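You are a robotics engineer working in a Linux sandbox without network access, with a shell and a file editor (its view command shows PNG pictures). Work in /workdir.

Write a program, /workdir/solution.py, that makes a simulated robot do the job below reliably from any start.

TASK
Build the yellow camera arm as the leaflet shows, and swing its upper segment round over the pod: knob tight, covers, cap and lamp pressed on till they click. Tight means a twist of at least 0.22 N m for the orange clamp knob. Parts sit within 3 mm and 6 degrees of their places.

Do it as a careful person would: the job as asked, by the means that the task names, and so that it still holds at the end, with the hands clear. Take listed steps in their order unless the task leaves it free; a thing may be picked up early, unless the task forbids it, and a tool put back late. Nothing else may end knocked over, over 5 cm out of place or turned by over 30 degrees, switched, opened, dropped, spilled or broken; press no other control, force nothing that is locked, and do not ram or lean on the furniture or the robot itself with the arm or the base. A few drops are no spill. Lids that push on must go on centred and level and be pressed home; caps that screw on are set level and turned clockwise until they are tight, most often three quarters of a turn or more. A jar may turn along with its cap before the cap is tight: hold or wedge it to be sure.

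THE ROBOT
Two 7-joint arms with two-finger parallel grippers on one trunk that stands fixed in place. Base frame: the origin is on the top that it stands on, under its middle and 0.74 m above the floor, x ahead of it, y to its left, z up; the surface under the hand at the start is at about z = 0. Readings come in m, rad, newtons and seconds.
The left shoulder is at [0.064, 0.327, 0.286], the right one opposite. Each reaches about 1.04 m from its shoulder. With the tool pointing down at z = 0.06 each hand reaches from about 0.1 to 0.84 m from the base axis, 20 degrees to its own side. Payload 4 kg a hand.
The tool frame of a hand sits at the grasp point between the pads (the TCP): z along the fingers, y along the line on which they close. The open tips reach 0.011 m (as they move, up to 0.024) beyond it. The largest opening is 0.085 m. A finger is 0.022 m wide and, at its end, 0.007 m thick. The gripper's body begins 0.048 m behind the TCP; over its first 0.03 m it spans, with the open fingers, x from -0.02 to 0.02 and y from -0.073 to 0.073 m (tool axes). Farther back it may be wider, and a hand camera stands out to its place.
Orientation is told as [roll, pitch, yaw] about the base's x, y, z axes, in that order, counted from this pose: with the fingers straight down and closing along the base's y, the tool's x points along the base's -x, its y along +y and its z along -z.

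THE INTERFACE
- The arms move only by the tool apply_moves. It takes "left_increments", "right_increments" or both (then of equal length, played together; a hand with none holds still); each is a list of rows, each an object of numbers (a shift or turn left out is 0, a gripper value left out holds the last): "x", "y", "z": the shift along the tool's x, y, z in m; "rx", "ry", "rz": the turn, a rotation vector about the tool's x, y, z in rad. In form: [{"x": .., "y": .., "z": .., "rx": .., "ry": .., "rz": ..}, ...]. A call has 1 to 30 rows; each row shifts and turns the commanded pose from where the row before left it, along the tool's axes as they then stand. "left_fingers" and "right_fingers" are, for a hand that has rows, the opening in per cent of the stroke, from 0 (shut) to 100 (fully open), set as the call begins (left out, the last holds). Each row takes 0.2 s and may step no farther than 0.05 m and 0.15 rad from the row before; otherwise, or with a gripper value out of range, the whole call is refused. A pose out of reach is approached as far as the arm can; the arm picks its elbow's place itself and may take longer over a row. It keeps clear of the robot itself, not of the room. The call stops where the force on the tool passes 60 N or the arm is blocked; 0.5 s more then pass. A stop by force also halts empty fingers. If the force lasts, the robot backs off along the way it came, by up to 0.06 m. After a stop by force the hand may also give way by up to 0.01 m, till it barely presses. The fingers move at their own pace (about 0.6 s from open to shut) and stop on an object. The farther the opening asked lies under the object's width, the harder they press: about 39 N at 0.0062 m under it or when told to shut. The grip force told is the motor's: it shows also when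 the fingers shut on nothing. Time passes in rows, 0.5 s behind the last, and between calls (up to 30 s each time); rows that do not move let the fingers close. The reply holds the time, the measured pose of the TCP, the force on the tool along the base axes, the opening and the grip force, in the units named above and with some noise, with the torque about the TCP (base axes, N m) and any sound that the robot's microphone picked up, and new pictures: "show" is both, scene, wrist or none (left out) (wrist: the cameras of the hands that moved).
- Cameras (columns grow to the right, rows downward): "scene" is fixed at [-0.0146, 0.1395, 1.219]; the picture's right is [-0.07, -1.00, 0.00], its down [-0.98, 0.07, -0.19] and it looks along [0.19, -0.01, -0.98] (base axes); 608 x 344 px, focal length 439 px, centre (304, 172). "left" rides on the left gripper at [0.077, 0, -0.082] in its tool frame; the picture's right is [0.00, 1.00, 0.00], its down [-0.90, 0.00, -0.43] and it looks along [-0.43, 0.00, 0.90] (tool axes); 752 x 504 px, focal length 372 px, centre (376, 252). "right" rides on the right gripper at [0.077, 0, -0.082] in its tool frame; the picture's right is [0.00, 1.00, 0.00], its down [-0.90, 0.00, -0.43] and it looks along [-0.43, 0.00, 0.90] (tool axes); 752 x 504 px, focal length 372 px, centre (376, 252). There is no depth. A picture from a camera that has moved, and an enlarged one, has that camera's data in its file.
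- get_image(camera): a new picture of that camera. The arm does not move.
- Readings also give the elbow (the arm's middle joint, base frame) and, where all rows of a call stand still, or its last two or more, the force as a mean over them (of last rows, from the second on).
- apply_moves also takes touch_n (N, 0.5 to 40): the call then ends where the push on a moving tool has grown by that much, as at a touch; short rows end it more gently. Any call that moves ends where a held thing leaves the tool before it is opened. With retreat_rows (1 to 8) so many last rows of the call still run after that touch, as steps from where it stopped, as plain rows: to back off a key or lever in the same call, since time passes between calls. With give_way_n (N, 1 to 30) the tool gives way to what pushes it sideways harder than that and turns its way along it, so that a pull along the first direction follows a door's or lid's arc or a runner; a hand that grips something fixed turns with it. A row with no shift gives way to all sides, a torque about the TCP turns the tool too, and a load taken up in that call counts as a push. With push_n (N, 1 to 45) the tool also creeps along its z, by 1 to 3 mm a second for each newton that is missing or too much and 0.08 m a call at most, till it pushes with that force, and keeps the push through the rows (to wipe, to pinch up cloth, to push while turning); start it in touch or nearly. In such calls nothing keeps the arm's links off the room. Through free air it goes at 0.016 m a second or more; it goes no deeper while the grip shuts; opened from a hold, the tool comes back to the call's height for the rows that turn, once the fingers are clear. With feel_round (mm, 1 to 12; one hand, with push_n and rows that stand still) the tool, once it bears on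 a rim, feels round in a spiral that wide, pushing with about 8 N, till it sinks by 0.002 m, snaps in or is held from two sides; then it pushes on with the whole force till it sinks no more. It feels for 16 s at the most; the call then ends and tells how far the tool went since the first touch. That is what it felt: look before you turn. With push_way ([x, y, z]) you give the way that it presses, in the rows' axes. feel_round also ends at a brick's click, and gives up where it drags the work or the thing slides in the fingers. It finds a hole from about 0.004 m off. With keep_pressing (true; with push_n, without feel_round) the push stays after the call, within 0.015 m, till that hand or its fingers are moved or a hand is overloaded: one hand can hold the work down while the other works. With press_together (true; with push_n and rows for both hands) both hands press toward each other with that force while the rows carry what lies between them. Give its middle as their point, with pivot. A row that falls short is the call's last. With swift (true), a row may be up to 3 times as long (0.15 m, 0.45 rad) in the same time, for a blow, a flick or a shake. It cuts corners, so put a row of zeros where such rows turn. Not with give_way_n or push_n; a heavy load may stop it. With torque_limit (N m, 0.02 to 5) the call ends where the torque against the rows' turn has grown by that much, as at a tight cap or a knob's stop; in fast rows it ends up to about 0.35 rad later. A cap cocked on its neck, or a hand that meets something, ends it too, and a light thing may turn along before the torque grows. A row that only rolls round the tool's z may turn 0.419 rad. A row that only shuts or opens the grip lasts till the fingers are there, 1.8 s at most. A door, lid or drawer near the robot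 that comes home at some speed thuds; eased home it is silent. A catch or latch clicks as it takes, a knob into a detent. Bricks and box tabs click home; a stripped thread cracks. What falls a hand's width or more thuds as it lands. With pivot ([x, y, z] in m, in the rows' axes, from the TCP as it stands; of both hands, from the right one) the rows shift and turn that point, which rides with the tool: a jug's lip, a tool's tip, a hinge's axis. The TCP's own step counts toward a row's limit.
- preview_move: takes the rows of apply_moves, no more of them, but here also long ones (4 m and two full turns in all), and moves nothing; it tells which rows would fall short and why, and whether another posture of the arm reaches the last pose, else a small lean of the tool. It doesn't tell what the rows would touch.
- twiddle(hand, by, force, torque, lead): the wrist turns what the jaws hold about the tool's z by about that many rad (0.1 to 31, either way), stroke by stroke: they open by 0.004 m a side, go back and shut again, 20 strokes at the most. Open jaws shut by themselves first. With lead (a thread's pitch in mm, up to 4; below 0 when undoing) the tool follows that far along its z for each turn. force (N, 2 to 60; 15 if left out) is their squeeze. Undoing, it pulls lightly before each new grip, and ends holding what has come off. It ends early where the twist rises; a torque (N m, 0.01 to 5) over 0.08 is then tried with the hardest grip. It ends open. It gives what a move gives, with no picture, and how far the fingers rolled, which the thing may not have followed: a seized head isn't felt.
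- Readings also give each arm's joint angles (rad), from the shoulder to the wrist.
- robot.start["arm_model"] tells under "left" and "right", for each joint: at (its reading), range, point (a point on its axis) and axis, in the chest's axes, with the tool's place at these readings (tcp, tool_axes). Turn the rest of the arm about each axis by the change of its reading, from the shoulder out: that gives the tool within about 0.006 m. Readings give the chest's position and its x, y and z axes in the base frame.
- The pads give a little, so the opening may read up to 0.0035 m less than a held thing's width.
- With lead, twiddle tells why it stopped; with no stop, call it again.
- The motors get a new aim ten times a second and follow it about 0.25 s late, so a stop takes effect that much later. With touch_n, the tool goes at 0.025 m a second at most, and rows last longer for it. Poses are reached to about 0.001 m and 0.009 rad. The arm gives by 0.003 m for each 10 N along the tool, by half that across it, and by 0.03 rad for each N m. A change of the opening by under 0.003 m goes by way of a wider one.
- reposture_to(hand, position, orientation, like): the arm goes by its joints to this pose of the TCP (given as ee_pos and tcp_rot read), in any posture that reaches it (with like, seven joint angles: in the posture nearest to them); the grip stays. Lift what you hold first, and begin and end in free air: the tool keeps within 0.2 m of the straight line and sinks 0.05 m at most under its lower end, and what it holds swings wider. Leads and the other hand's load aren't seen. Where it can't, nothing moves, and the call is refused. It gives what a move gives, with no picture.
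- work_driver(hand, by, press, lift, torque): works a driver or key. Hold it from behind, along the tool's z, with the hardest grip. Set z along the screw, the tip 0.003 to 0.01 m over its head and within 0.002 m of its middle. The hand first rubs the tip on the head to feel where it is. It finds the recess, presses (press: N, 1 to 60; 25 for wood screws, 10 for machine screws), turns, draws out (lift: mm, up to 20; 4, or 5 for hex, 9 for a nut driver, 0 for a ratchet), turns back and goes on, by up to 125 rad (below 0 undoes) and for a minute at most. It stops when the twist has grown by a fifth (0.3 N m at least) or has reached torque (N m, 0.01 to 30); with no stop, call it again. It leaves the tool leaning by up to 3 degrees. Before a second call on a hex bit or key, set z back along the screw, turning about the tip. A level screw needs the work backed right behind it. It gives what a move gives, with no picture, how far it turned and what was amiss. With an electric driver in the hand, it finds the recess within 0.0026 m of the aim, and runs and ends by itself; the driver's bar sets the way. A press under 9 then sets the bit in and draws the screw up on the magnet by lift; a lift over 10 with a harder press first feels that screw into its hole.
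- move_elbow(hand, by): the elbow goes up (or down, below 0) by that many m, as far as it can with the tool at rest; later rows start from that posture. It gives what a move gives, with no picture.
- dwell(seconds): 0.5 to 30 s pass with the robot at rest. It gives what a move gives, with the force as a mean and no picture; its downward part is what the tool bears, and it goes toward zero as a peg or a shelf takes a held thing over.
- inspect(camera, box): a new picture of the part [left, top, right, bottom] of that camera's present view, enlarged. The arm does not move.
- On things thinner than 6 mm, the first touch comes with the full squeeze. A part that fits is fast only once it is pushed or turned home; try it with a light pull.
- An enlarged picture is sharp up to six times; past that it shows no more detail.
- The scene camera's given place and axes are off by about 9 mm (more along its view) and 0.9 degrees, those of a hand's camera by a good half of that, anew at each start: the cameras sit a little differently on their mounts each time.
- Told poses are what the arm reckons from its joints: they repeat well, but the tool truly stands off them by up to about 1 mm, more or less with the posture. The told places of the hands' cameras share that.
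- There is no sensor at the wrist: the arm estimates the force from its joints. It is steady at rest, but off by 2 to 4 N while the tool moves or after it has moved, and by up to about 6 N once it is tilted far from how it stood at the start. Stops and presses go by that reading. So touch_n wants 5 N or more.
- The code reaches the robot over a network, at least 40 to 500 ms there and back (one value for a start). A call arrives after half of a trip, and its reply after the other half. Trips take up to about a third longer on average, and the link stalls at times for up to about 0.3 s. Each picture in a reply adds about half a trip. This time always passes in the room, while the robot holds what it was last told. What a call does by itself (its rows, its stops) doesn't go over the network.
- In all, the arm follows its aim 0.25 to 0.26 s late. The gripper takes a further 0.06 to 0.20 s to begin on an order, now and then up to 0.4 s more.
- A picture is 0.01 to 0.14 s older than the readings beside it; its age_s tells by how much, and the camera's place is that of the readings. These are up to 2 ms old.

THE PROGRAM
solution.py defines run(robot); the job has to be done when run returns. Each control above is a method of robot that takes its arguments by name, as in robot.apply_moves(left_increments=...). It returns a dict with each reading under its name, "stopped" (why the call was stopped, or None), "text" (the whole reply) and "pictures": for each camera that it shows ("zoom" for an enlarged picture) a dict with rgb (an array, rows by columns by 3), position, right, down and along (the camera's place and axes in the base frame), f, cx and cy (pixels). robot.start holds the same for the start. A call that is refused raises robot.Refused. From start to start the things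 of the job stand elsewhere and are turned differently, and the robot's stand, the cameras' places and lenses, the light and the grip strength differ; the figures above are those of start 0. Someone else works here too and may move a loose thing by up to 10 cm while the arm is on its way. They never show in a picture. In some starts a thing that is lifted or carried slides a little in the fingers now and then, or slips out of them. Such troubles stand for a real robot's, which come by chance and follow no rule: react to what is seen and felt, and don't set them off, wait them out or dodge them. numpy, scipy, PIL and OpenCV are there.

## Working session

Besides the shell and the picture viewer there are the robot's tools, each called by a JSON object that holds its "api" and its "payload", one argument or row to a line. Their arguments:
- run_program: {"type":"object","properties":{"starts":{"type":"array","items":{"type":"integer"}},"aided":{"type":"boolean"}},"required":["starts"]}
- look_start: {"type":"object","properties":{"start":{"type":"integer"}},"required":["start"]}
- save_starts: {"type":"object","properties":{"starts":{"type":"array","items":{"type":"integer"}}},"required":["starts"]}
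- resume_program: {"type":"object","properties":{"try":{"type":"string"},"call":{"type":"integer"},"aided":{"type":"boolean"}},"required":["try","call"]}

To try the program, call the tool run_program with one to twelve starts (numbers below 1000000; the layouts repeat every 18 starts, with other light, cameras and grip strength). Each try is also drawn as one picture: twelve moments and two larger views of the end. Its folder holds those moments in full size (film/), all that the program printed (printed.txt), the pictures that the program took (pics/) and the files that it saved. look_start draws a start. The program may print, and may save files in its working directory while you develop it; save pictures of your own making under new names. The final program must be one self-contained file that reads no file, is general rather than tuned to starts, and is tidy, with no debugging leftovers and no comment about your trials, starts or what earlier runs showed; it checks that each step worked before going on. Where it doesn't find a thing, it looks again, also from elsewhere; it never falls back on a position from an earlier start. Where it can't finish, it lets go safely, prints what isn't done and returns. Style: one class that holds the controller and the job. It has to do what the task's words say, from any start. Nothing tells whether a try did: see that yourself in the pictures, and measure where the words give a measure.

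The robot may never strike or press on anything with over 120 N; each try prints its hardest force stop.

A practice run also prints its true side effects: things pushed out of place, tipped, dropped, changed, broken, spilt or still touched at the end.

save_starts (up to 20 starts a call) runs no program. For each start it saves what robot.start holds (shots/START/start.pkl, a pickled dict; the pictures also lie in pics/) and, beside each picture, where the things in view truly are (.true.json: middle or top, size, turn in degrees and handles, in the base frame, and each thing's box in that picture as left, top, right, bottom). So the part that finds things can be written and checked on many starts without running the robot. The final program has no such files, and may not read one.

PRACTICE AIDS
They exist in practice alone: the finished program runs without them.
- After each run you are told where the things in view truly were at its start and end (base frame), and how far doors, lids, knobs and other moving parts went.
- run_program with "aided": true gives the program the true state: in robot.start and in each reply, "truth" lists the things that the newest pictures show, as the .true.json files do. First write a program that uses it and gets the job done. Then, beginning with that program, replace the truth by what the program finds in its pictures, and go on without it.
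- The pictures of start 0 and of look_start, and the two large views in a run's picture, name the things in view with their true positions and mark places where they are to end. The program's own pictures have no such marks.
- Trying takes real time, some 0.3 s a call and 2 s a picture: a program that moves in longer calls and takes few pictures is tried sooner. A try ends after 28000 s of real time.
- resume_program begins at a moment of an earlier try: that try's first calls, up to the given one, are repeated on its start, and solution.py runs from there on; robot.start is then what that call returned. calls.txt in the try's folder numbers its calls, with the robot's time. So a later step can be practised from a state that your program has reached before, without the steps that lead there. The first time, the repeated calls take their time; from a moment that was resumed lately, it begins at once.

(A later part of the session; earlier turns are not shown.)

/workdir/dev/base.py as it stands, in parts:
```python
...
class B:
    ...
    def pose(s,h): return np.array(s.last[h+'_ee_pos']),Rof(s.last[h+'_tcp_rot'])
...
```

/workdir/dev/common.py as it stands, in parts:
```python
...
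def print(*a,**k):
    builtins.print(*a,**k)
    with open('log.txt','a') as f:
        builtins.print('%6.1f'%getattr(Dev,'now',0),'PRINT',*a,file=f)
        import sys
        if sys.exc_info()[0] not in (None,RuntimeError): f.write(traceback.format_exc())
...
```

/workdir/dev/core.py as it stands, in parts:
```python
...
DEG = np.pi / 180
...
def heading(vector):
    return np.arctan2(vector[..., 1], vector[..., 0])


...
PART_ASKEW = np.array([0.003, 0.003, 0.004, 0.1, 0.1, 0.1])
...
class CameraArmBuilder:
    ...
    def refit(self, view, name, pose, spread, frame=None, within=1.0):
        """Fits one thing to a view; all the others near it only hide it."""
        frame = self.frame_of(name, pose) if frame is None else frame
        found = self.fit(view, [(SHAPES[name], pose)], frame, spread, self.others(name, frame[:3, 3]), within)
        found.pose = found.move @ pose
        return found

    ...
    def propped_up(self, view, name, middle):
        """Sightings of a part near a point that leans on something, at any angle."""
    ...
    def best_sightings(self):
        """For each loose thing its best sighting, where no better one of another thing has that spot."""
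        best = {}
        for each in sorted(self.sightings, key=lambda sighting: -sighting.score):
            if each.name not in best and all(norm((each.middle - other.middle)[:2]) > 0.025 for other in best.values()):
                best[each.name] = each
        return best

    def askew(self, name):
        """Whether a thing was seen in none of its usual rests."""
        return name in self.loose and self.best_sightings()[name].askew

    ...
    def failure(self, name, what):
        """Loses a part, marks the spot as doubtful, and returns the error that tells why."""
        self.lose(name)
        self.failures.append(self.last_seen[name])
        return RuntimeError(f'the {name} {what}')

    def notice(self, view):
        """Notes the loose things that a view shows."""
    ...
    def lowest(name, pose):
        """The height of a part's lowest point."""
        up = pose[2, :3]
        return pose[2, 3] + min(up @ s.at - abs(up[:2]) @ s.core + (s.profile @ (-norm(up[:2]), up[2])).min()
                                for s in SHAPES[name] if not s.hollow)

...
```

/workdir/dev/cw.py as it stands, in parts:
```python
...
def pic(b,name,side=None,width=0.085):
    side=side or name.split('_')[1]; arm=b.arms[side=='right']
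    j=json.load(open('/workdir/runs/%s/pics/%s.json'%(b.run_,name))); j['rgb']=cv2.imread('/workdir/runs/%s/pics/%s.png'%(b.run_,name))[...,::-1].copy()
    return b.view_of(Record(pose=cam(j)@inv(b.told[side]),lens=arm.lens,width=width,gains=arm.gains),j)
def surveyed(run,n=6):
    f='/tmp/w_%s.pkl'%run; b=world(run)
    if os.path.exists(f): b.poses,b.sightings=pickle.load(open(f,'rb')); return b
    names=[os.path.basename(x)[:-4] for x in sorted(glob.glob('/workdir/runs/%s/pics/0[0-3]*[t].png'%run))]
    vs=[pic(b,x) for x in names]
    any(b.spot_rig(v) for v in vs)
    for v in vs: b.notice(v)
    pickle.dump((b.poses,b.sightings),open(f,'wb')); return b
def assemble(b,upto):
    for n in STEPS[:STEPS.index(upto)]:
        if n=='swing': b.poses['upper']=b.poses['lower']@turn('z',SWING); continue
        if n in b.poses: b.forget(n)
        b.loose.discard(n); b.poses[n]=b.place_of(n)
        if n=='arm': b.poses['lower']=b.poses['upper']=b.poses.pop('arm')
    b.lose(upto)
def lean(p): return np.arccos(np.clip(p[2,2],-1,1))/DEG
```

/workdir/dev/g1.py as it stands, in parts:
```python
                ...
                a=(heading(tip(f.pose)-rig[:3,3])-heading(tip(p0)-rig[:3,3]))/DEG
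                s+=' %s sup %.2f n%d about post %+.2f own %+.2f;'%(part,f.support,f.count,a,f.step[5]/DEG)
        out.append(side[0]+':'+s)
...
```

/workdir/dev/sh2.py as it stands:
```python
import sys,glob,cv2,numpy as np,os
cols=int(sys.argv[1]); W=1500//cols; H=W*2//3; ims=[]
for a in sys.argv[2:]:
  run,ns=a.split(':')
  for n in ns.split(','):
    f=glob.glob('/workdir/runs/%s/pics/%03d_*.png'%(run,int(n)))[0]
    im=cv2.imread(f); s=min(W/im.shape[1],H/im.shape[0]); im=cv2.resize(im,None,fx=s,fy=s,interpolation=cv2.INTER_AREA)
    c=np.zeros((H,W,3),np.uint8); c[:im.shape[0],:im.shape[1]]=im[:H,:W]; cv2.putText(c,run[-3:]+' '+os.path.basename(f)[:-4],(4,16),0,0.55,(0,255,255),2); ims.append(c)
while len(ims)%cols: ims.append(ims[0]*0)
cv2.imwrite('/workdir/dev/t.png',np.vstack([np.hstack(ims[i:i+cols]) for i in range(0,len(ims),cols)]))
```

```bash
cd /workdir/dev; sed -n 1,125p src/50_finding.py; sed -n 177,420p src/50_finding.py
```

```text
    # ---- Finding things

    @functools.cache
    def template(self, name, lean):
        """The edges of a resting thing from above, at the level where most of them lie."""
        shape, rest = SHAPES[name], turn('y', lean * DEG)
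        rest = shift(*-self.bounds(name, rest).mean(0)[:2], -self.lowest(name, rest)) @ rest
        edges = self.edges_from(np.array([0, 0, 0.3]), [(shape, rest)], 0.0015)
        near = np.exp(-((edges[:, 2] - edges[:, 2:3]) / 0.007) ** 2)
        best = np.argmax(near.sum(1) * (0.02 + edges[:, 2]) ** 0.3)
        reach = norm(edges[:, :2], axis=1).max()
        turned = lean % 180 or shape[0].core.any()
        yaws = np.arange(0, 180 if name in ('short', 'long') else 360, 7.5 if turned else 360) * DEG
        values = -near[best] / near[best].sum() * np.exp(2j * heading(edges[:, 3:]))
        return Record(points=edges[:, :2] @ (1, 1j), values=values, level=edges[best, 2], rest=rest, reach=reach,
                      cell=np.clip(reach / 20, 0.0017, 0.007), yaws=yaws)

    def candidates(self, view, name, lean=0, count=3, deck=None):
        """The poses in which the edges and the colour of a thing, at rest on the bench or a deck, suit a view best."""
        template, floor = self.template(name, lean), self.top_of(deck)
        colour = self.painted(view, self.colour_of(name, template.rest))
        cell, eye, level = template.cell, view.pose[:3, 3], floor + template.level
        spots = self.on_level(view, np.argwhere(colour[::3, ::3])[:, ::-1] * 3, level)
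        near = norm(spots - eye, axis=1) < 1.7 * eye[2]
        spots = spots[near & self.in_sight(view, spots) & self.over(deck, spots), :2]
        if len(spots) < 4:
            return []
        low = spots.min(0) - 2 * template.reach
        size = [next_fast_len(int(span / cell)) for span in spots.max(0) + 2 * template.reach - low]
        grid = np.meshgrid(*(first + cell * np.arange(cells) for first, cells in zip(low, size)))
        points = np.dstack(np.broadcast_arrays(*grid, level))
        pixels, shown = self.pixels(view, points).astype('f4'), self.in_sight(view, points, 6)
        sharp = cv2.GaussianBlur(view.image, (0, 0), max(0.3, 0.4 * cell * view.f / (eye[2] - level)))
        flat, colour, mat, fresh = (cv2.remap(image, pixels, None, cv2.INTER_LINEAR)
                                    for image in (sharp, colour, self.painted(view, 'mat'), view.fresh))
        span = int(2 * template.reach / cell)
        weight = np.minimum(cv2.blur(colour * shown, (span, span)) / 0.04, 1)
        weight *= (1 + cv2.blur(mat, (2 * span, 2 * span))) * self.over(deck, points)
        field = fft2(self.edge_field(flat, 0.8) * shown * fresh)
        scores = []
        for yaw in template.yaws:
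            spots, mask = template.points * np.exp(1j * yaw) / cell, np.zeros(size[::-1], 'c8')
            np.add.at(mask, (np.round(spots.imag).astype(int) % size[1], np.round(spots.real).astype(int) % size[0]),
                      template.values * np.exp(2j * yaw))
            scores.append(ifft2(field * fft2(mask).conj()).real * weight)
        scores, found = np.array(scores), []
        while len(found) < count and scores.max() > 0.25:
            k, v, u = np.unravel_index(scores.argmax(), scores.shape)
            found.append(shift(*points[v, u, :2], floor) @ turn('z', template.yaws[k]) @ template.rest)
            rows, columns = (slice(max(index - span // 3, 0), index + span // 3) for index in (v, u))
            scores[np.cos(template.yaws - template.yaws[k]) > -0.5, rows, columns] = 0
        return found

    def outline(self, view, name, pose):
        """The pixels that a thing covers, and the share of its edges that is in sight."""
        eye = carry(inv(pose), view.pose[:3, 3])[0]
        points = carry(pose, np.vstack([self.contours(s, eye, 0.004)[:, :3] for s in SHAPES[name] if not s.hollow]))
        mask = np.zeros(view.rgb.shape[:2], np.uint8)
        cv2.fillConvexPoly(mask, cv2.convexHull(np.round(self.pixels(view, points)).astype(np.int32)), 1)
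        return mask, self.in_sight(view, points).mean()

    def frame_of(self, name, pose):
        """A level frame in the middle of a thing, with x along its length."""
        length = pose[:, 2 if self.lies(pose) and name != 'arm' else 0]
        return shift(*self.bounds(name, pose).mean(0)) @ turn('z', heading(length))

    @staticmethod
    def lies(pose):
        return int(abs(pose[2, 2]) < 0.7)

    @staticmethod
    def colour_of(name, pose):
        """The pod is as white as the washer but for its lid."""
        return 'washer' if name == 'pod' and pose[2, 2] < 0.7 else name

    def top_of(self, deck):
        """The height of the plate, of a segment of the yellow arm, or of the bench."""
        return self.poses[deck][2, 3] + SHAPES[deck][0].high if deck else 0.0

    def over(self, deck, points):
        if deck is None:
            return True
        s = SHAPES[deck][0]
        local = carry(inv(self.poses[deck]), points) - s.at
        return norm(np.maximum(abs(local[..., :2]) - s.core, 0), axis=-1) < s.radius

    def floor_under(self, point):
        tops = [self.top_of(deck) for deck in DECKS if deck in self.poses and self.over(deck, point)]
        return max([0.0] + [top for top in tops if top < point[2] + 0.005])

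    def grounded(self, view, name, pose):
        """A pose shifted along the line of sight till the thing touches the floor under it."""
        middle, eye = self.bounds(name, pose).mean(0), view.pose[:3, 3]
        rise = self.floor_under(middle) - self.lowest(name, pose)
        return shift(*(eye - middle) * rise / (eye[2] - middle[2])) @ pose

    def sighting(self, view, name, pose, depth=0):
        """Fits a thing that rests near this pose, and scores it by its edges, its colour and what is round it.

        A ring or washer on its edge mirrors the bench but for its rim, and can only be made out on the bare mat.
        """
        middle = self.bounds(name, pose).mean(0)
        pose = pose if depth else self.grounded(view, name, pose)
        floor = round(self.lowest(name, pose), 2)
        spread, turned = 0.002 + 0.002 * (name == 'arm'), self.lies(pose) or SHAPES[name][0].core.any()
        found = self.fit(view, [(SHAPES[name], pose)], self.frame_of(name, pose),
                         (spread, spread, depth or 0.002 * self.lies(pose), 0, 0, 0.04 * turned),
                         self.others(name, middle) if name in self.last_seen else ())
        pose = found.move @ pose
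        mask, shown = self.outline(view, name, pose)
        around = cv2.dilate(mask, np.ones((9, 9), np.uint8)) - mask
        paint, edgewise = self.colour_of(name, pose), name in DISCS and self.lies(pose)
        colour = min(1, cv2.mean(self.painted(view, paint), mask)[0] / COLOURS[paint].share / (0.2 if edgewise else 1))
        ground = cv2.mean(self.painted(view, 'arm' if floor > 0.05 else 'mat'), around)[0]
        ground = ground * (floor <= 0) if edgewise else 0.5 + 0.5 * max(ground, 0.5 * (floor > 0))
        return Record(name=name, pose=pose, middle=self.bounds(name, pose).mean(0), askew=False, colour=colour,
                      score=found.support * colour * shown * ground)

    def others(self, name, point):
        """The shapes and poses of the other things near a point."""
        poses = {**self.poses, **{arm.held: arm.pose @ arm.hold for arm in self.arms if arm.held}}
        return [(SHAPES[other], pose) for other, pose in poses.items()
                if other != name and norm(pose[:3, 3] - point) < 0.3]


    def outline_fits(self, view, patch):
        """Poses of the yellow arm, tried from all sides, in which it covers a patch and little else, best first."""
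        spots, eye = self.on_level(view, np.argwhere(patch)[::7, ::-1], 0.04), view.pose[:3, 3]
        along = np.linalg.svd(spots - spots.mean(0), full_matrices=False)[2][0]
        sight, nearness = spots.mean(0) - eye, 0.26 / np.ptp(spots @ along)
        grid = np.dstack(np.meshgrid(*(np.arange(0, count, 2) for count in patch.shape[::-1])))
        weights = self.in_sight(view, self.on_level(view, grid, 0.04)) * (1 - 2 * patch[::2, ::2].astype('f4'))
        rims = [self.contours(s, np.ones(3), 0.006)[:, :3] for s in SHAPES['arm'] if not s.hollow]
        centred = shift(*-self.bounds('arm', np.eye(4)).mean(0))

        def pose_at(step, yaw, pitch, roll):
            middle = eye + sight * (np.clip(nearness * np.cos(pitch), 0.7, 1) + 0.06 * step[2])
            frame = shift(*middle) @ turn('z', heading(along) + yaw) @ turn('y', pitch)
            return frame @ motion(step * (0.012, 0.012, 0, 0.3, 0.2, 0.1)) @ turn('x', roll) @ centred

        def misfit(*where):
            pose, covered = pose_at(*where), np.zeros(weights.shape, np.uint8)
            for rim in rims:
                hull = cv2.convexHull(np.int32(8 * self.pixels(view, carry(pose, rim))))
                cv2.fillConvexPoly(covered, hull, 1, shift=4)
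            return np.sum(weights * covered)

        fits = []
        for start in itertools.product((0, np.pi), (0, 35 * DEG, -35 * DEG), np.arange(0, 360, 30) * DEG):
            step = np.zeros(6)
            for size in (1, 0.5):
                options = dict(initial_simplex=step + size * np.eye(7, 6), maxfev=200)
                step = minimize(misfit, step, start, 'Nelder-Mead', options=options).x
            fits.append((misfit(step, *start), pose_at(step, *start)))
        return [pose for _, pose in sorted(fits, key=lambda fit: fit[0])]

    def fallen_arm(self, view):
        """Sightings of the yellow arm in any pose at all: it may lie overturned and lean on other things."""
        patch, seen = self.yellow_patch(view), []
        for pose in self.outline_fits(view, patch)[:16] if patch.any() else ():
            for share in (1, 1, 0.5):
                found = self.refit(view, 'arm', pose, share * ARM_ASKEW)
                pose = found.pose
            mask, shown = self.outline(view, 'arm', pose)
            seen.append(Record(name='arm', pose=pose, middle=self.bounds('arm', pose).mean(0), askew=True,
                               score=0.85 * found.support * shown * mask[patch].mean()))
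        return seen

    def askew_sighting(self, view, name, pose):
        """A sighting in none of the usual rests, which counts for less, the more so where its colour is doubtful."""
        seen = self.sighting(view, name, pose, 0.001)
        seen.askew, seen.score = True, 0.9 * seen.colour * seen.score
        return seen

    def hung_up(self, view, name):
        """Sightings of a part that hangs askew in the mouth of its place, or lies across it."""
        seen, half = [], shift(z=min(self.bounds(name, np.eye(4)).mean(0)[2], 0.022))
        tilts = [turn('z', way * DEG) @ turn('y', lean * DEG) @ turn('z', -way * DEG)
                 for lean, step in ((22, 60), (55, 30))[:1 + (name == 'pod')] for way in range(0, 360, step)]
        for height, tilt in itertools.product(np.arange(0.003, PARTS[name].entry + 0.003, 0.01), tilts):
            pose = shift(z=height) @ self.place_of(name) @ half @ tilt @ inv(half)
            for share in (1, 0.5):
                pose = self.refit(view, name, pose, share * PART_ASKEW).pose
            seen.append(self.askew_sighting(view, name, pose))
        return seen

    def propped_up(self, view, name, middle):
        """Sightings of a part near a point that leans on something, at any angle."""
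        centred, step = shift(*-self.bounds(name, np.eye(4)).mean(0)), 22.5 * DEG
        poses = [shift(*middle) @ turn('z', way) @ turn('y', lean) @ turn('z', spin) @ centred
                 for lean in step * np.arange(1, 5 if name in DISCS else 8)
                 for way in np.arange(0, 2 * np.pi, step / np.sin(lean))
                 for spin in ((0, np.pi / 2) if PARTS[name].oblong else (0,))]
        fits = [self.refit(view, name, self.grounded(view, name, pose), (0.007, 0.007, 0, 0, 0, 0)) for pose in poses]
        for kept, share in ((16, 1), (8, 1), (3, 0.5)):
            fits = sorted(fits, key=lambda found: -found.support)[:kept]
            fits = [self.refit(view, name, found.pose, share * PART_ASKEW) for found in fits]
        return [self.askew_sighting(view, name, found.pose) for found in fits]

    def in_the_open(self, sightings):
        """Those sightings that are neither inside a fixed thing nor far behind the plate."""
        return [each for each in sightings if self.thing_distance(self.arms[0], each.middle, self.loose, True) > 0
                and carry(inv(self.poses['rig']), each.middle)[0, 0] < 0.2]

    def hunt(self, view, name):
        """Sightings of a part that may have fallen: anyhow and anywhere within reach, or into its place."""
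        masked, spec, likeliest = self.unexplained(view, name), PARTS[name], []
        seen = self.in_the_open(self.sighting(masked, name, pose) for deck in (None, *self.poses.keys() & DECKS[1:])
                                for lean in LEANS.get(name, (0,)) + TUMBLES.get(name, ())
                                for pose in self.candidates(masked, name, lean, 2 if deck else 5, deck))
        for each in sorted(seen, key=lambda sighting: -sighting.score):
            if len(likeliest) < 3 and all(norm(each.middle - other.middle) > 0.025 for other in likeliest):
                likeliest.append(each)
        if name in TUMBLES:
            seen += [self.sighting(masked, name, self.likeliest_rest(masked, name, each.pose)) for each in likeliest]
        seen += [self.sighting(view, name, shift(z=height) @ self.place_of(name), 0.002)
                 for height in np.arange(spec.proud, spec.entry, 0.008)]
        unclear = all(each.score < 0.6 for each in seen)
        if unclear:
            seen += self.fallen_arm(view) if name == 'arm' else self.hung_up(view, name)
        if name != 'arm' and (unclear or len(self.failures) > 1):
            seen += self.in_the_open(each for rough in likeliest for each in self.propped_up(view, name, rough.middle))
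        for each in seen:
            each.score *= 0.75 ** sum(each.score < 0.6 and norm(each.middle - spot) < 0.025 for spot in self.failures)
        return seen

    def best_sightings(self):
        """For each loose thing its best sighting, where no better one of another thing has that spot."""
        best = {}
        for each in sorted(self.sightings, key=lambda sighting: -sighting.score):
            if each.name not in best and all(norm((each.middle - other.middle)[:2]) > 0.025 for other in best.values()):
                best[each.name] = each
        return best

    def askew(self, name):
        """Whether a thing was seen in none of its usual rests."""
        return name in self.loose and self.best_sightings()[name].askew

    def forget(self, name):
        """Drops what was seen of a thing, and of anything on its spot."""
        middle = self.bounds(name, self.poses.pop(name)).mean(0)
        self.sightings = [each for each in self.sightings
                          if each.name != name and norm((each.middle - middle)[:2]) > 0.025]
        self.last_seen[name] = middle
        self.loose.discard(name)

    def lose(self, name):
        self.forget(name)
        self.loose.add(name)

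    def failure(self, name, what):
        """Loses a part, marks the spot as doubtful, and returns the error that tells why."""
        self.lose(name)
        self.failures.append(self.last_seen[name])
        return RuntimeError(f'the {name} {what}')

    def notice(self, view):
        """Notes the loose things that a view shows."""
        untouched = [self.sighting(view, name, pose) for name in sorted(self.loose - self.last_seen.keys())
                     for lean in LEANS.get(name, (0,)) for pose in self.candidates(view, name, lean)]
        untouched = [each for each in untouched if each.score > 0.38]
        self.sightings += untouched
        for name in sorted(self.loose & self.last_seen.keys()):
            self.sightings += [each for each in self.hunt(view, name) if each.score > 0.2]
        self.poses = {name: pose for name, pose in self.poses.items() if name not in self.loose}
        self.poses.update({name: each.pose for name, each in self.best_sightings().items()})
        self.chart(view, [each for each in untouched
                          if each.name in self.poses and norm((each.pose - self.poses[each.name])[:3, 3]) < 0.015])

    def chart(self, view, known):
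        """Maps the bare mat behind the plate; from the first unknown thing backwards all counts as taken."""
        bare = self.painted(view, 'mat')
        for each in known:
            bare = np.maximum(bare, cv2.dilate(self.outline(view, each.name, each.pose)[0], np.ones((9, 9), np.uint8)))
        cells = carry(self.poses['rig'], REAR)
        shown = cv2.remap(bare, self.pixels(view, cells).astype('f4'), None, cv2.INTER_LINEAR)
        self.bare |= (shown > 0.5) & self.in_sight(view, cells)
        taken = cv2.morphologyEx((~self.bare).astype(np.uint8), cv2.MORPH_OPEN, np.ones((3, 3), np.uint8))
        self.clutter = CELL * (cv2.distanceTransform(1 - np.maximum.accumulate(taken), cv2.DIST_L2, 5) - 0.5)

    def view_at(self, point, distance, points=None):
        """Takes whichever empty hand suits best over a point and returns what it sees, if any gets there."""
        yaws = np.arange(0, 360, 30) * DEG + self.random.uniform(0, 0.5)
        yaws, leans = np.meshgrid(yaws, np.array([0, -14, -28, 15]) * DEG)
        cameras = shift(*point) @ turn('z', yaws.ravel()) @ DOWN @ turn('x', leans.ravel() + 0.1) @ shift(z=-distance)
        sight = np.array([(*carry(LENS, np.array([0, 0, z]))[0], 0.03) for z in np.arange(0.12, distance - 0.12, 0.05)])
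        options = []
        for arm in self.arms:
            q, slack = self.inverse(arm, cameras @ turn('x', -0.1) @ inv(LENS))
            usable = (slack > 0.1) & (self.clearance(arm, q, FULLY_OPEN, ahead=True) > 0.03) & (arm.held is None)
            blocked = np.clip(0.04 - self.clearance(arm, q, arm.width, sight.reshape(-1, 4)), 0, 0.05)
            costs = 0.4 * norm(q - arm.q, axis=1) + 3 * abs(leans.ravel() + 0.1) + 60 * blocked
            options += [(cost, arm, posture) for cost, posture in zip(costs[usable], q[usable])]
        if not options:
            return None
        _, arm, q = min(options, key=lambda option: option[0])
        self.travel(arm, q)
        if arm.width < FULLY_OPEN - 0.005:
            self.set_fingers(arm, FULLY_OPEN)
        return self.look(arm, points)

    def spot_rig(self, view):
        """Looks for the rig in one view and notes it if it shows clearly."""
        for pose in self.candidates(view, 'rig'):
            found = self.fit(view, [(SHAPES['rig'], pose)], pose @ shift(-0.05, -0.1), (0.004, 0.004, 0, 0, 0, 0.03))
            if found.support > 0.65 and found.count > 300:
                self.poses['rig'] = found.move @ pose
                return True
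        return False

    def find_rig(self):
        """Calibrates the cameras and finds the rig, turning the hands about where they are if need be."""
        for arm in self.arms:
            arm.first_view = self.view_of(arm, self.robot.start['pictures'][arm.side])
            self.calibrate(arm, arm.first_view)
            self.balance(arm, arm.first_view)
        if any(self.spot_rig(arm.first_view) for arm in self.arms):
            return
        for roll in (0, 1.5, -1.5):
            for arm in self.arms:
                self.go(arm, self.tucked(arm.q[0], roll))
                view = self.look(arm)
                self.calibrate(arm, view)
                if self.spot_rig(view):
                    return
        raise RuntimeError('the base plate is not in sight')

    def look_over(self, spot, distance=0.42):
        """Looks down on a spot, and notes what is there."""
        view = self.view_at(spot, distance)
        if view is not None:
            self.notice(view)

    def look_closely(self, sighting):
        self.look_over(sighting.middle, 0.42 if sighting.name == 'arm' else 0.24)

    def certainty(self, name):
        best = self.best_sightings()
        return best[name].score if name in best else 0

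    def search(self, name):
        """Looks about for a loose thing, first round the spot where it was last; returns whether it shows well enough.

        Whatever might be that thing gets a close look. The longer the search, the less is asked of a sighting.
        """
        spots, near, checked = carry(self.poses['rig'], SURVEY), self.last_seen.get(name), []
        if near is not None:
            spots = np.array([near * (1, 1, 0), *spots[np.argsort(norm(spots - near, axis=1))]])
        for count, spot in enumerate([*spots, *spots + self.random.uniform(-0.12, 0.12, spots.shape) * (1, 1, 0)]):
            if self.certainty(name) > (0.55 if count < 2 else 0.45 if count < 6 else 0.35):
                break
            self.look_over(spot)
            hints = [each for each in self.sightings
                     if each.name == name and all(norm(each.middle - other.middle) > 0.05 for other in checked)]
            if hints and self.certainty(name) <= 0.55:
                checked.append(max(hints, key=lambda sighting: sighting.score))
                self.look_closely(checked[-1])
        return self.certainty(name) > 0.3

    def survey(self):
        """Finds the rig, then the parts and whatever else stands on the bench."""
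        self.find_rig()
        for arm in self.arms:
            self.notice(arm.first_view)
        for spot in carry(self.poses['rig'], SURVEY):
            self.look_over(spot)
        for name in PARTS:
            self.search(name)
```

```bash
cd /workdir/dev; python3 sh2.py 5 046_start242:176,181,192,196,199,204,208,212,216,221,224,229,233,236,241,245,249,252,256,259,262,266,271,277,283; cp t.png t2.png; python3 sh2.py 5 046_start242:287,293,303,307,316,319,323,326,329,332,336,339,348,351,356,362,365,368,371,374,378,381,384,387,392,401,404,408,417,427
```

```text
(no output)
```

View /workdir/dev/t2.png

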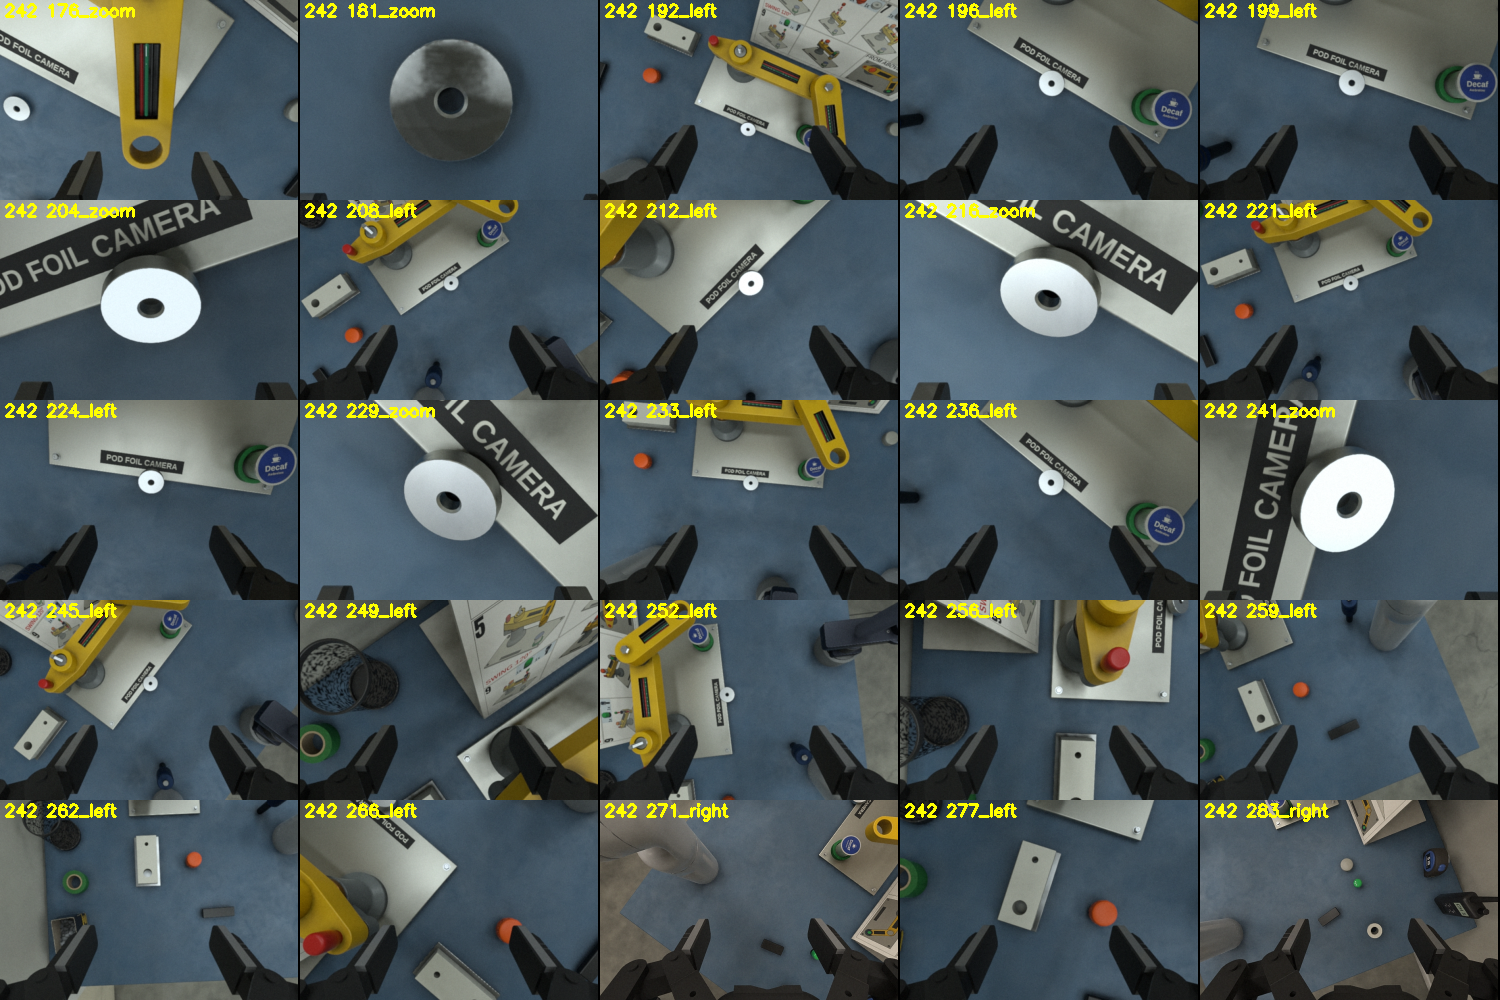

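View /workdir/dev/t.png

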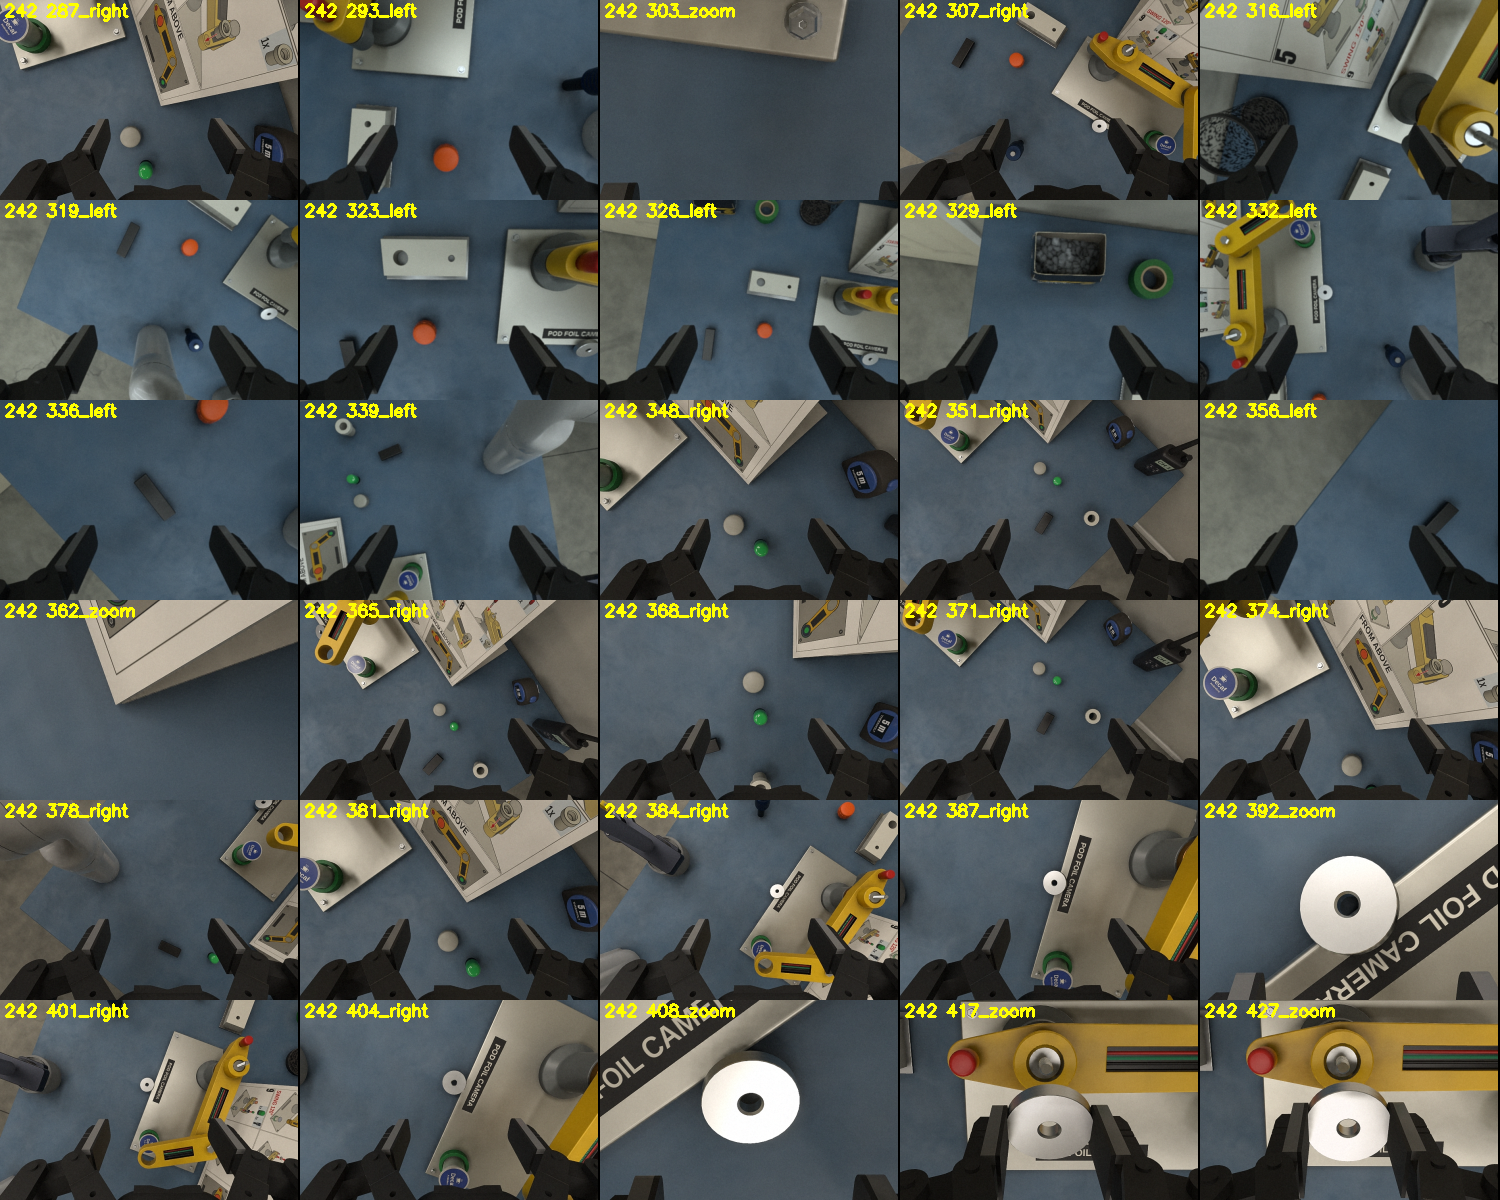

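```bash
cd /workdir/dev; cat vv.py | head -60; cat > g2.py <<'EOF'
from cw import *
b=surveyed('046_start242'); assemble(b,'washer')
def show(tag,e): print(tag,'%.2f'%e.score,'askew',e.askew,'col %.2f'%getattr(e,'colour',0),np.round(e.middle*1000,1),'lean %.0f way %.0f low %.1f'%(lean(e.pose),heading(e.pose[:,2])/DEG,b.lowest('washer',e.pose)*1000))
print('rig heading',heading(b.poses['rig'][:,0])/DEG)
for group,close in ((('192_left','196_left','199_left'),'204_zoom'),(('208_left','212_left'),'216_zoom'),(('221_left','224_left'),'229_zoom'),(('233_left','236_left'),'241_zoom')):
    for n in group:
        t=time.time(); b.notice(pic(b,n))
        for e in sorted([e for e in b.sightings if e.name=='washer'],key=lambda e:-e.score)[:3]: show(n,e)
    v=pic(b,close,'left',0.051)
    sp=PART_ASKEW if b.askew('washer') else (0.003,0.003,0,0,0,0)
    f=b.refit(v,'washer',b.poses['washer'],sp); print('CONFIRM',close,'sup %.2f'%f.support,np.round(f.step*np.repeat([1000,1/DEG],3),1))
    for e in b.propped_up(v,'washer',b.best_sightings()['washer'].middle): show('  close propped',e)
    b.failure('washer','x')
EOF
grep -n "ASKEW =" src/*.py; timeout 500 python3 g2.py
```

```text
"""vv.py run n[:name] ... : views with the model drawn on (poses as they stood before the fit)"""
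from off import *
def getv(run,n):
    d=pickle.load(open((glob.glob('/workdir/runs/%s/v%03d.pkl'%(run,n))+glob.glob('/workdir/runs/%s*/v%03d.pkl'%(run,n)))[0],'rb')); v=Record(**d)
    if v.rgb.ndim<3: v.rgb=cv2.imdecode(v.rgb,1)
    v.image=cv2.GaussianBlur(np.sqrt(v.rgb.astype('f4')/255),(0,0),0.7); v.fresh=np.ones(v.rgb.shape[:2],'f4'); v.tints=B.tints(v.image,d.get('gains',np.array([0.985,1,1.048],'f4'))); return v
if __name__=='__main__':
  ims=[];names=[]; n_=len(sys.argv)-2; W=752 if n_<=4 else 600 if n_<=9 else 450; H=W*504//752
  for a in sys.argv[2:]:
    run=sys.argv[1]
    if '/' in a: run,a=a.split('/')
    n,*nm=a.split(':'); v=getv(run,int(n)); P=dict(v.poses)
    if v.held: P[v.held]=v.tool@v.hold
    nm=[x for x in nm if x in P]
    ims.append(draw(v,[(SHAPES[x],P[x]) for x in nm],crop=False,size=(W,H)) if nm else cv2.resize((255*(v.rgb/255.)**0.75).astype('u1'),(W,H),interpolation=cv2.INTER_AREA)); names.append(a)
  if os.path.exists('/workdir/dev/t.png'): os.remove('/workdir/dev/t.png')
  sheet(ims,min(n_,2 if n_<=4 else 3 if n_<=9 else 4),(W,H),names)
src/20_shapes.py:59:ARM_ASKEW = np.array([0.002, 0.002, 0.005, 0.06, 0.03, 0.01])
src/20_shapes.py:60:PART_ASKEW = np.array([0.003, 0.003, 0.004, 0.1, 0.1, 0.1])
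rig heading 0.03213044970956276
192_left 0.50 askew True col 1.00 [304.7  94.2  19.9] lean 23 way -176 low 8.5
192_left 0.50 askew True col 1.00 [303.2  93.8  11.5] lean 19 way -1 low 1.5
192_left 0.47 askew True col 1.00 [303.5  93.8  13.9] lean 18 way 179 low 4.0
196_left 0.59 askew True col 1.00 [301.4  94.4   9.7] lean 10 way -93 low 2.3
196_left 0.59 askew True col 1.00 [301.6  94.3  10.5] lean 14 way -131 low 2.1
196_left 0.56 askew True col 1.00 [301.7  93.7  11.5] lean 16 way 170 low 2.3
199_left 0.60 askew True col 1.00 [301.9  93.8  10.9] lean 9 way -103 low 4.1
199_left 0.59 askew True col 1.00 [301.4  94.4   9.7] lean 10 way -93 low 2.3
199_left 0.59 askew True col 1.00 [301.6  94.3  10.5] lean 14 way -131 low 2.1
CONFIRM 204_zoom sup 0.22 [-1.6 -0.6 -3.  11.4 -4.7 -1.6]
  close propped 0.51 askew True col 1.00 [302.6  92.9  11.5] lean 21 way 180 low 0.8
  close propped 0.51 askew True col 1.00 [302.6  92.9  11.5] lean 21 way 180 low 0.8
  close propped 0.51 askew True col 1.00 [302.6  92.9  11.5] lean 21 way 180 low 0.8
208_left 0.62 askew True col 1.00 [301.5  92.   12.9] lean 11 way 4 low 5.4
208_left 0.61 askew True col 1.00 [301.6  91.9  12.6] lean 11 way -11 low 5.1
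208_left 0.43 askew True col 1.00 [301.8  91.3  11.5] lean 15 way 72 low 2.7
212_left 0.62 askew True col 1.00 [301.5  92.   12.9] lean 11 way 4 low 5.4
212_left 0.61 askew True col 1.00 [301.6  91.9  12.6] lean 11 way -11 low 5.1
212_left 0.43 askew True col 1.00 [301.8  91.3  11.5] lean 15 way 72 low 2.7
CONFIRM 216_zoom sup 0.30 [-0.3  1.8 -2.4 -1.  -1.1  0.2]
  close propped 0.53 askew True col 1.00 [302.   93.8  11.1] lean 21 way 180 low 0.3
  close propped 0.23 askew True col 1.00 [297.8  93.   10.5] lean 66 way 13 low -9.2
  close propped 0.53 askew True col 1.00 [302.   93.8  10.9] lean 21 way 180 low 0.1
221_left 0.61 askew True col 1.00 [301.7  92.5  13.3] lean 10 way -1 low 5.9
221_left 0.34 askew True col 1.00 [302.1  92.   11.9] lean 14 way 73 low 3.4
221_left 0.32 askew True col 1.00 [301.9  92.5  13.4] lean 11 way -14 low 5.8
224_left 0.61 askew True col 1.00 [301.7  92.5  13.3] lean 10 way -1 low 5.9
224_left 0.34 askew True col 1.00 [302.1  92.   11.9] lean 14 way 73 low 3.4
224_left 0.32 askew True col 1.00 [301.9  92.5  13.4] lean 11 way -14 low 5.8
CONFIRM 229_zoom sup 0.31 [ 0.2  1.6 -1.8 -0.2  3.2  0. ]
  close propped 0.54 askew True col 1.00 [301.8  94.   11.1] lean 21 way -180 low 0.3
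  close propped 0.22 askew True col 1.00 [297.9  92.8  10.9] lean 66 way 19 low -8.8
  close propped 0.24 askew True col 1.00 [301.5  93.7  11.2] lean 14 way 73 low 2.8
233_left 0.62 askew True col 1.00 [301.9  93.1  13.5] lean 10 way -15 low 6.1
233_left 0.61 askew True col 1.00 [301.8  93.   13.4] lean 10 way -1 low 6.0
233_left 0.36 askew True col 1.00 [ 456.7 -275.     9.9] lean 5 way -59 low 4.3
236_left 0.62 askew True col 1.00 [301.9  93.1  13.5] lean 10 way -15 low 6.1
236_left 0.61 askew True col 1.00 [301.8  93.   13.4] lean 10 way -1 low 6.0
236_left 0.36 askew True col 1.00 [ 456.7 -275.     9.9] lean 5 way -59 low 4.3
CONFIRM 241_zoom sup 0.34 [ 0.7 -1.7 -1.2  1.5 -4.9 -6.2]
  close propped 0.50 askew True col 1.00 [302.4  91.8  11.2] lean 21 way 179 low 0.6
  close propped 0.50 askew True col 1.00 [302.4  91.8  11.2] lean 21 way 180 low 0.5
  close propped 0.24 askew True col 1.00 [299.7  93.1  11.6] lean 63 way -34 low -7.8
```

```bash
cd /workdir/dev; ls ../runs/046_start238/pics | grep png | tr '\n' ' '
```

```text
000_left.png 000_right.png 000_scene.png 007_left.png 011_left.png 015_left.png 022_right.png 026_right.png 031_zoom.png 043_zoom.png 050_zoom.png 058_zoom.png 068_zoom.png 075_zoom.png 090_zoom.png 099_zoom.png 106_zoom.png 111_zoom.png 115_zoom.png 125_zoom.png 132_zoom.png 137_zoom.png 148_zoom.png 157_zoom.png 163_zoom.png 170_zoom.png 177_zoom.png 181_zoom.png 196_zoom.png 205_zoom.png 255_zoom.png 260_zoom.png 268_zoom.png 275_zoom.png 281_zoom.png 292_right.png 297_right.png 301_right.png 305_right.png 316_zoom.png 320_left.png 323_left.png 328_zoom.png 336_left.png 343_right.png 346_right.png 352_right.png 359_left.png 363_left.png 373_left.png 377_left.png 380_left.png 383_left.png 388_zoom.png 392_left.png 399_right.png 402_right.png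 405_right.png 411_left.png 416_right.png 419_right.png 422_right.png 426_zoom.png 430_zoom.png 438_zoom.png 448_zoom.png 452_zoom.png 461_zoom.png 471_zoom.png 483_zoom.png 491_zoom.png 497_zoom.png 505_zoom.png 513_zoom.png 519_zoom.png 523_zoom.png 532_right.png 542_zoom.png 546_zoom.png 554_zoom.png 560_zoom.png 565_zoom.png 574_zoom.png 584_zoom.png 589_zoom.png 597_zoom.png 604_zoom.png 
```

```bash
cd /workdir/dev; python3 sh2.py 5 046_start238:281,292,297,301,305,316,320,323,328,336,343,346,352,359,363,373,377,380,383,388,392,399,402,405,411,416,419,422,426,430
```

```text
(no output)
```

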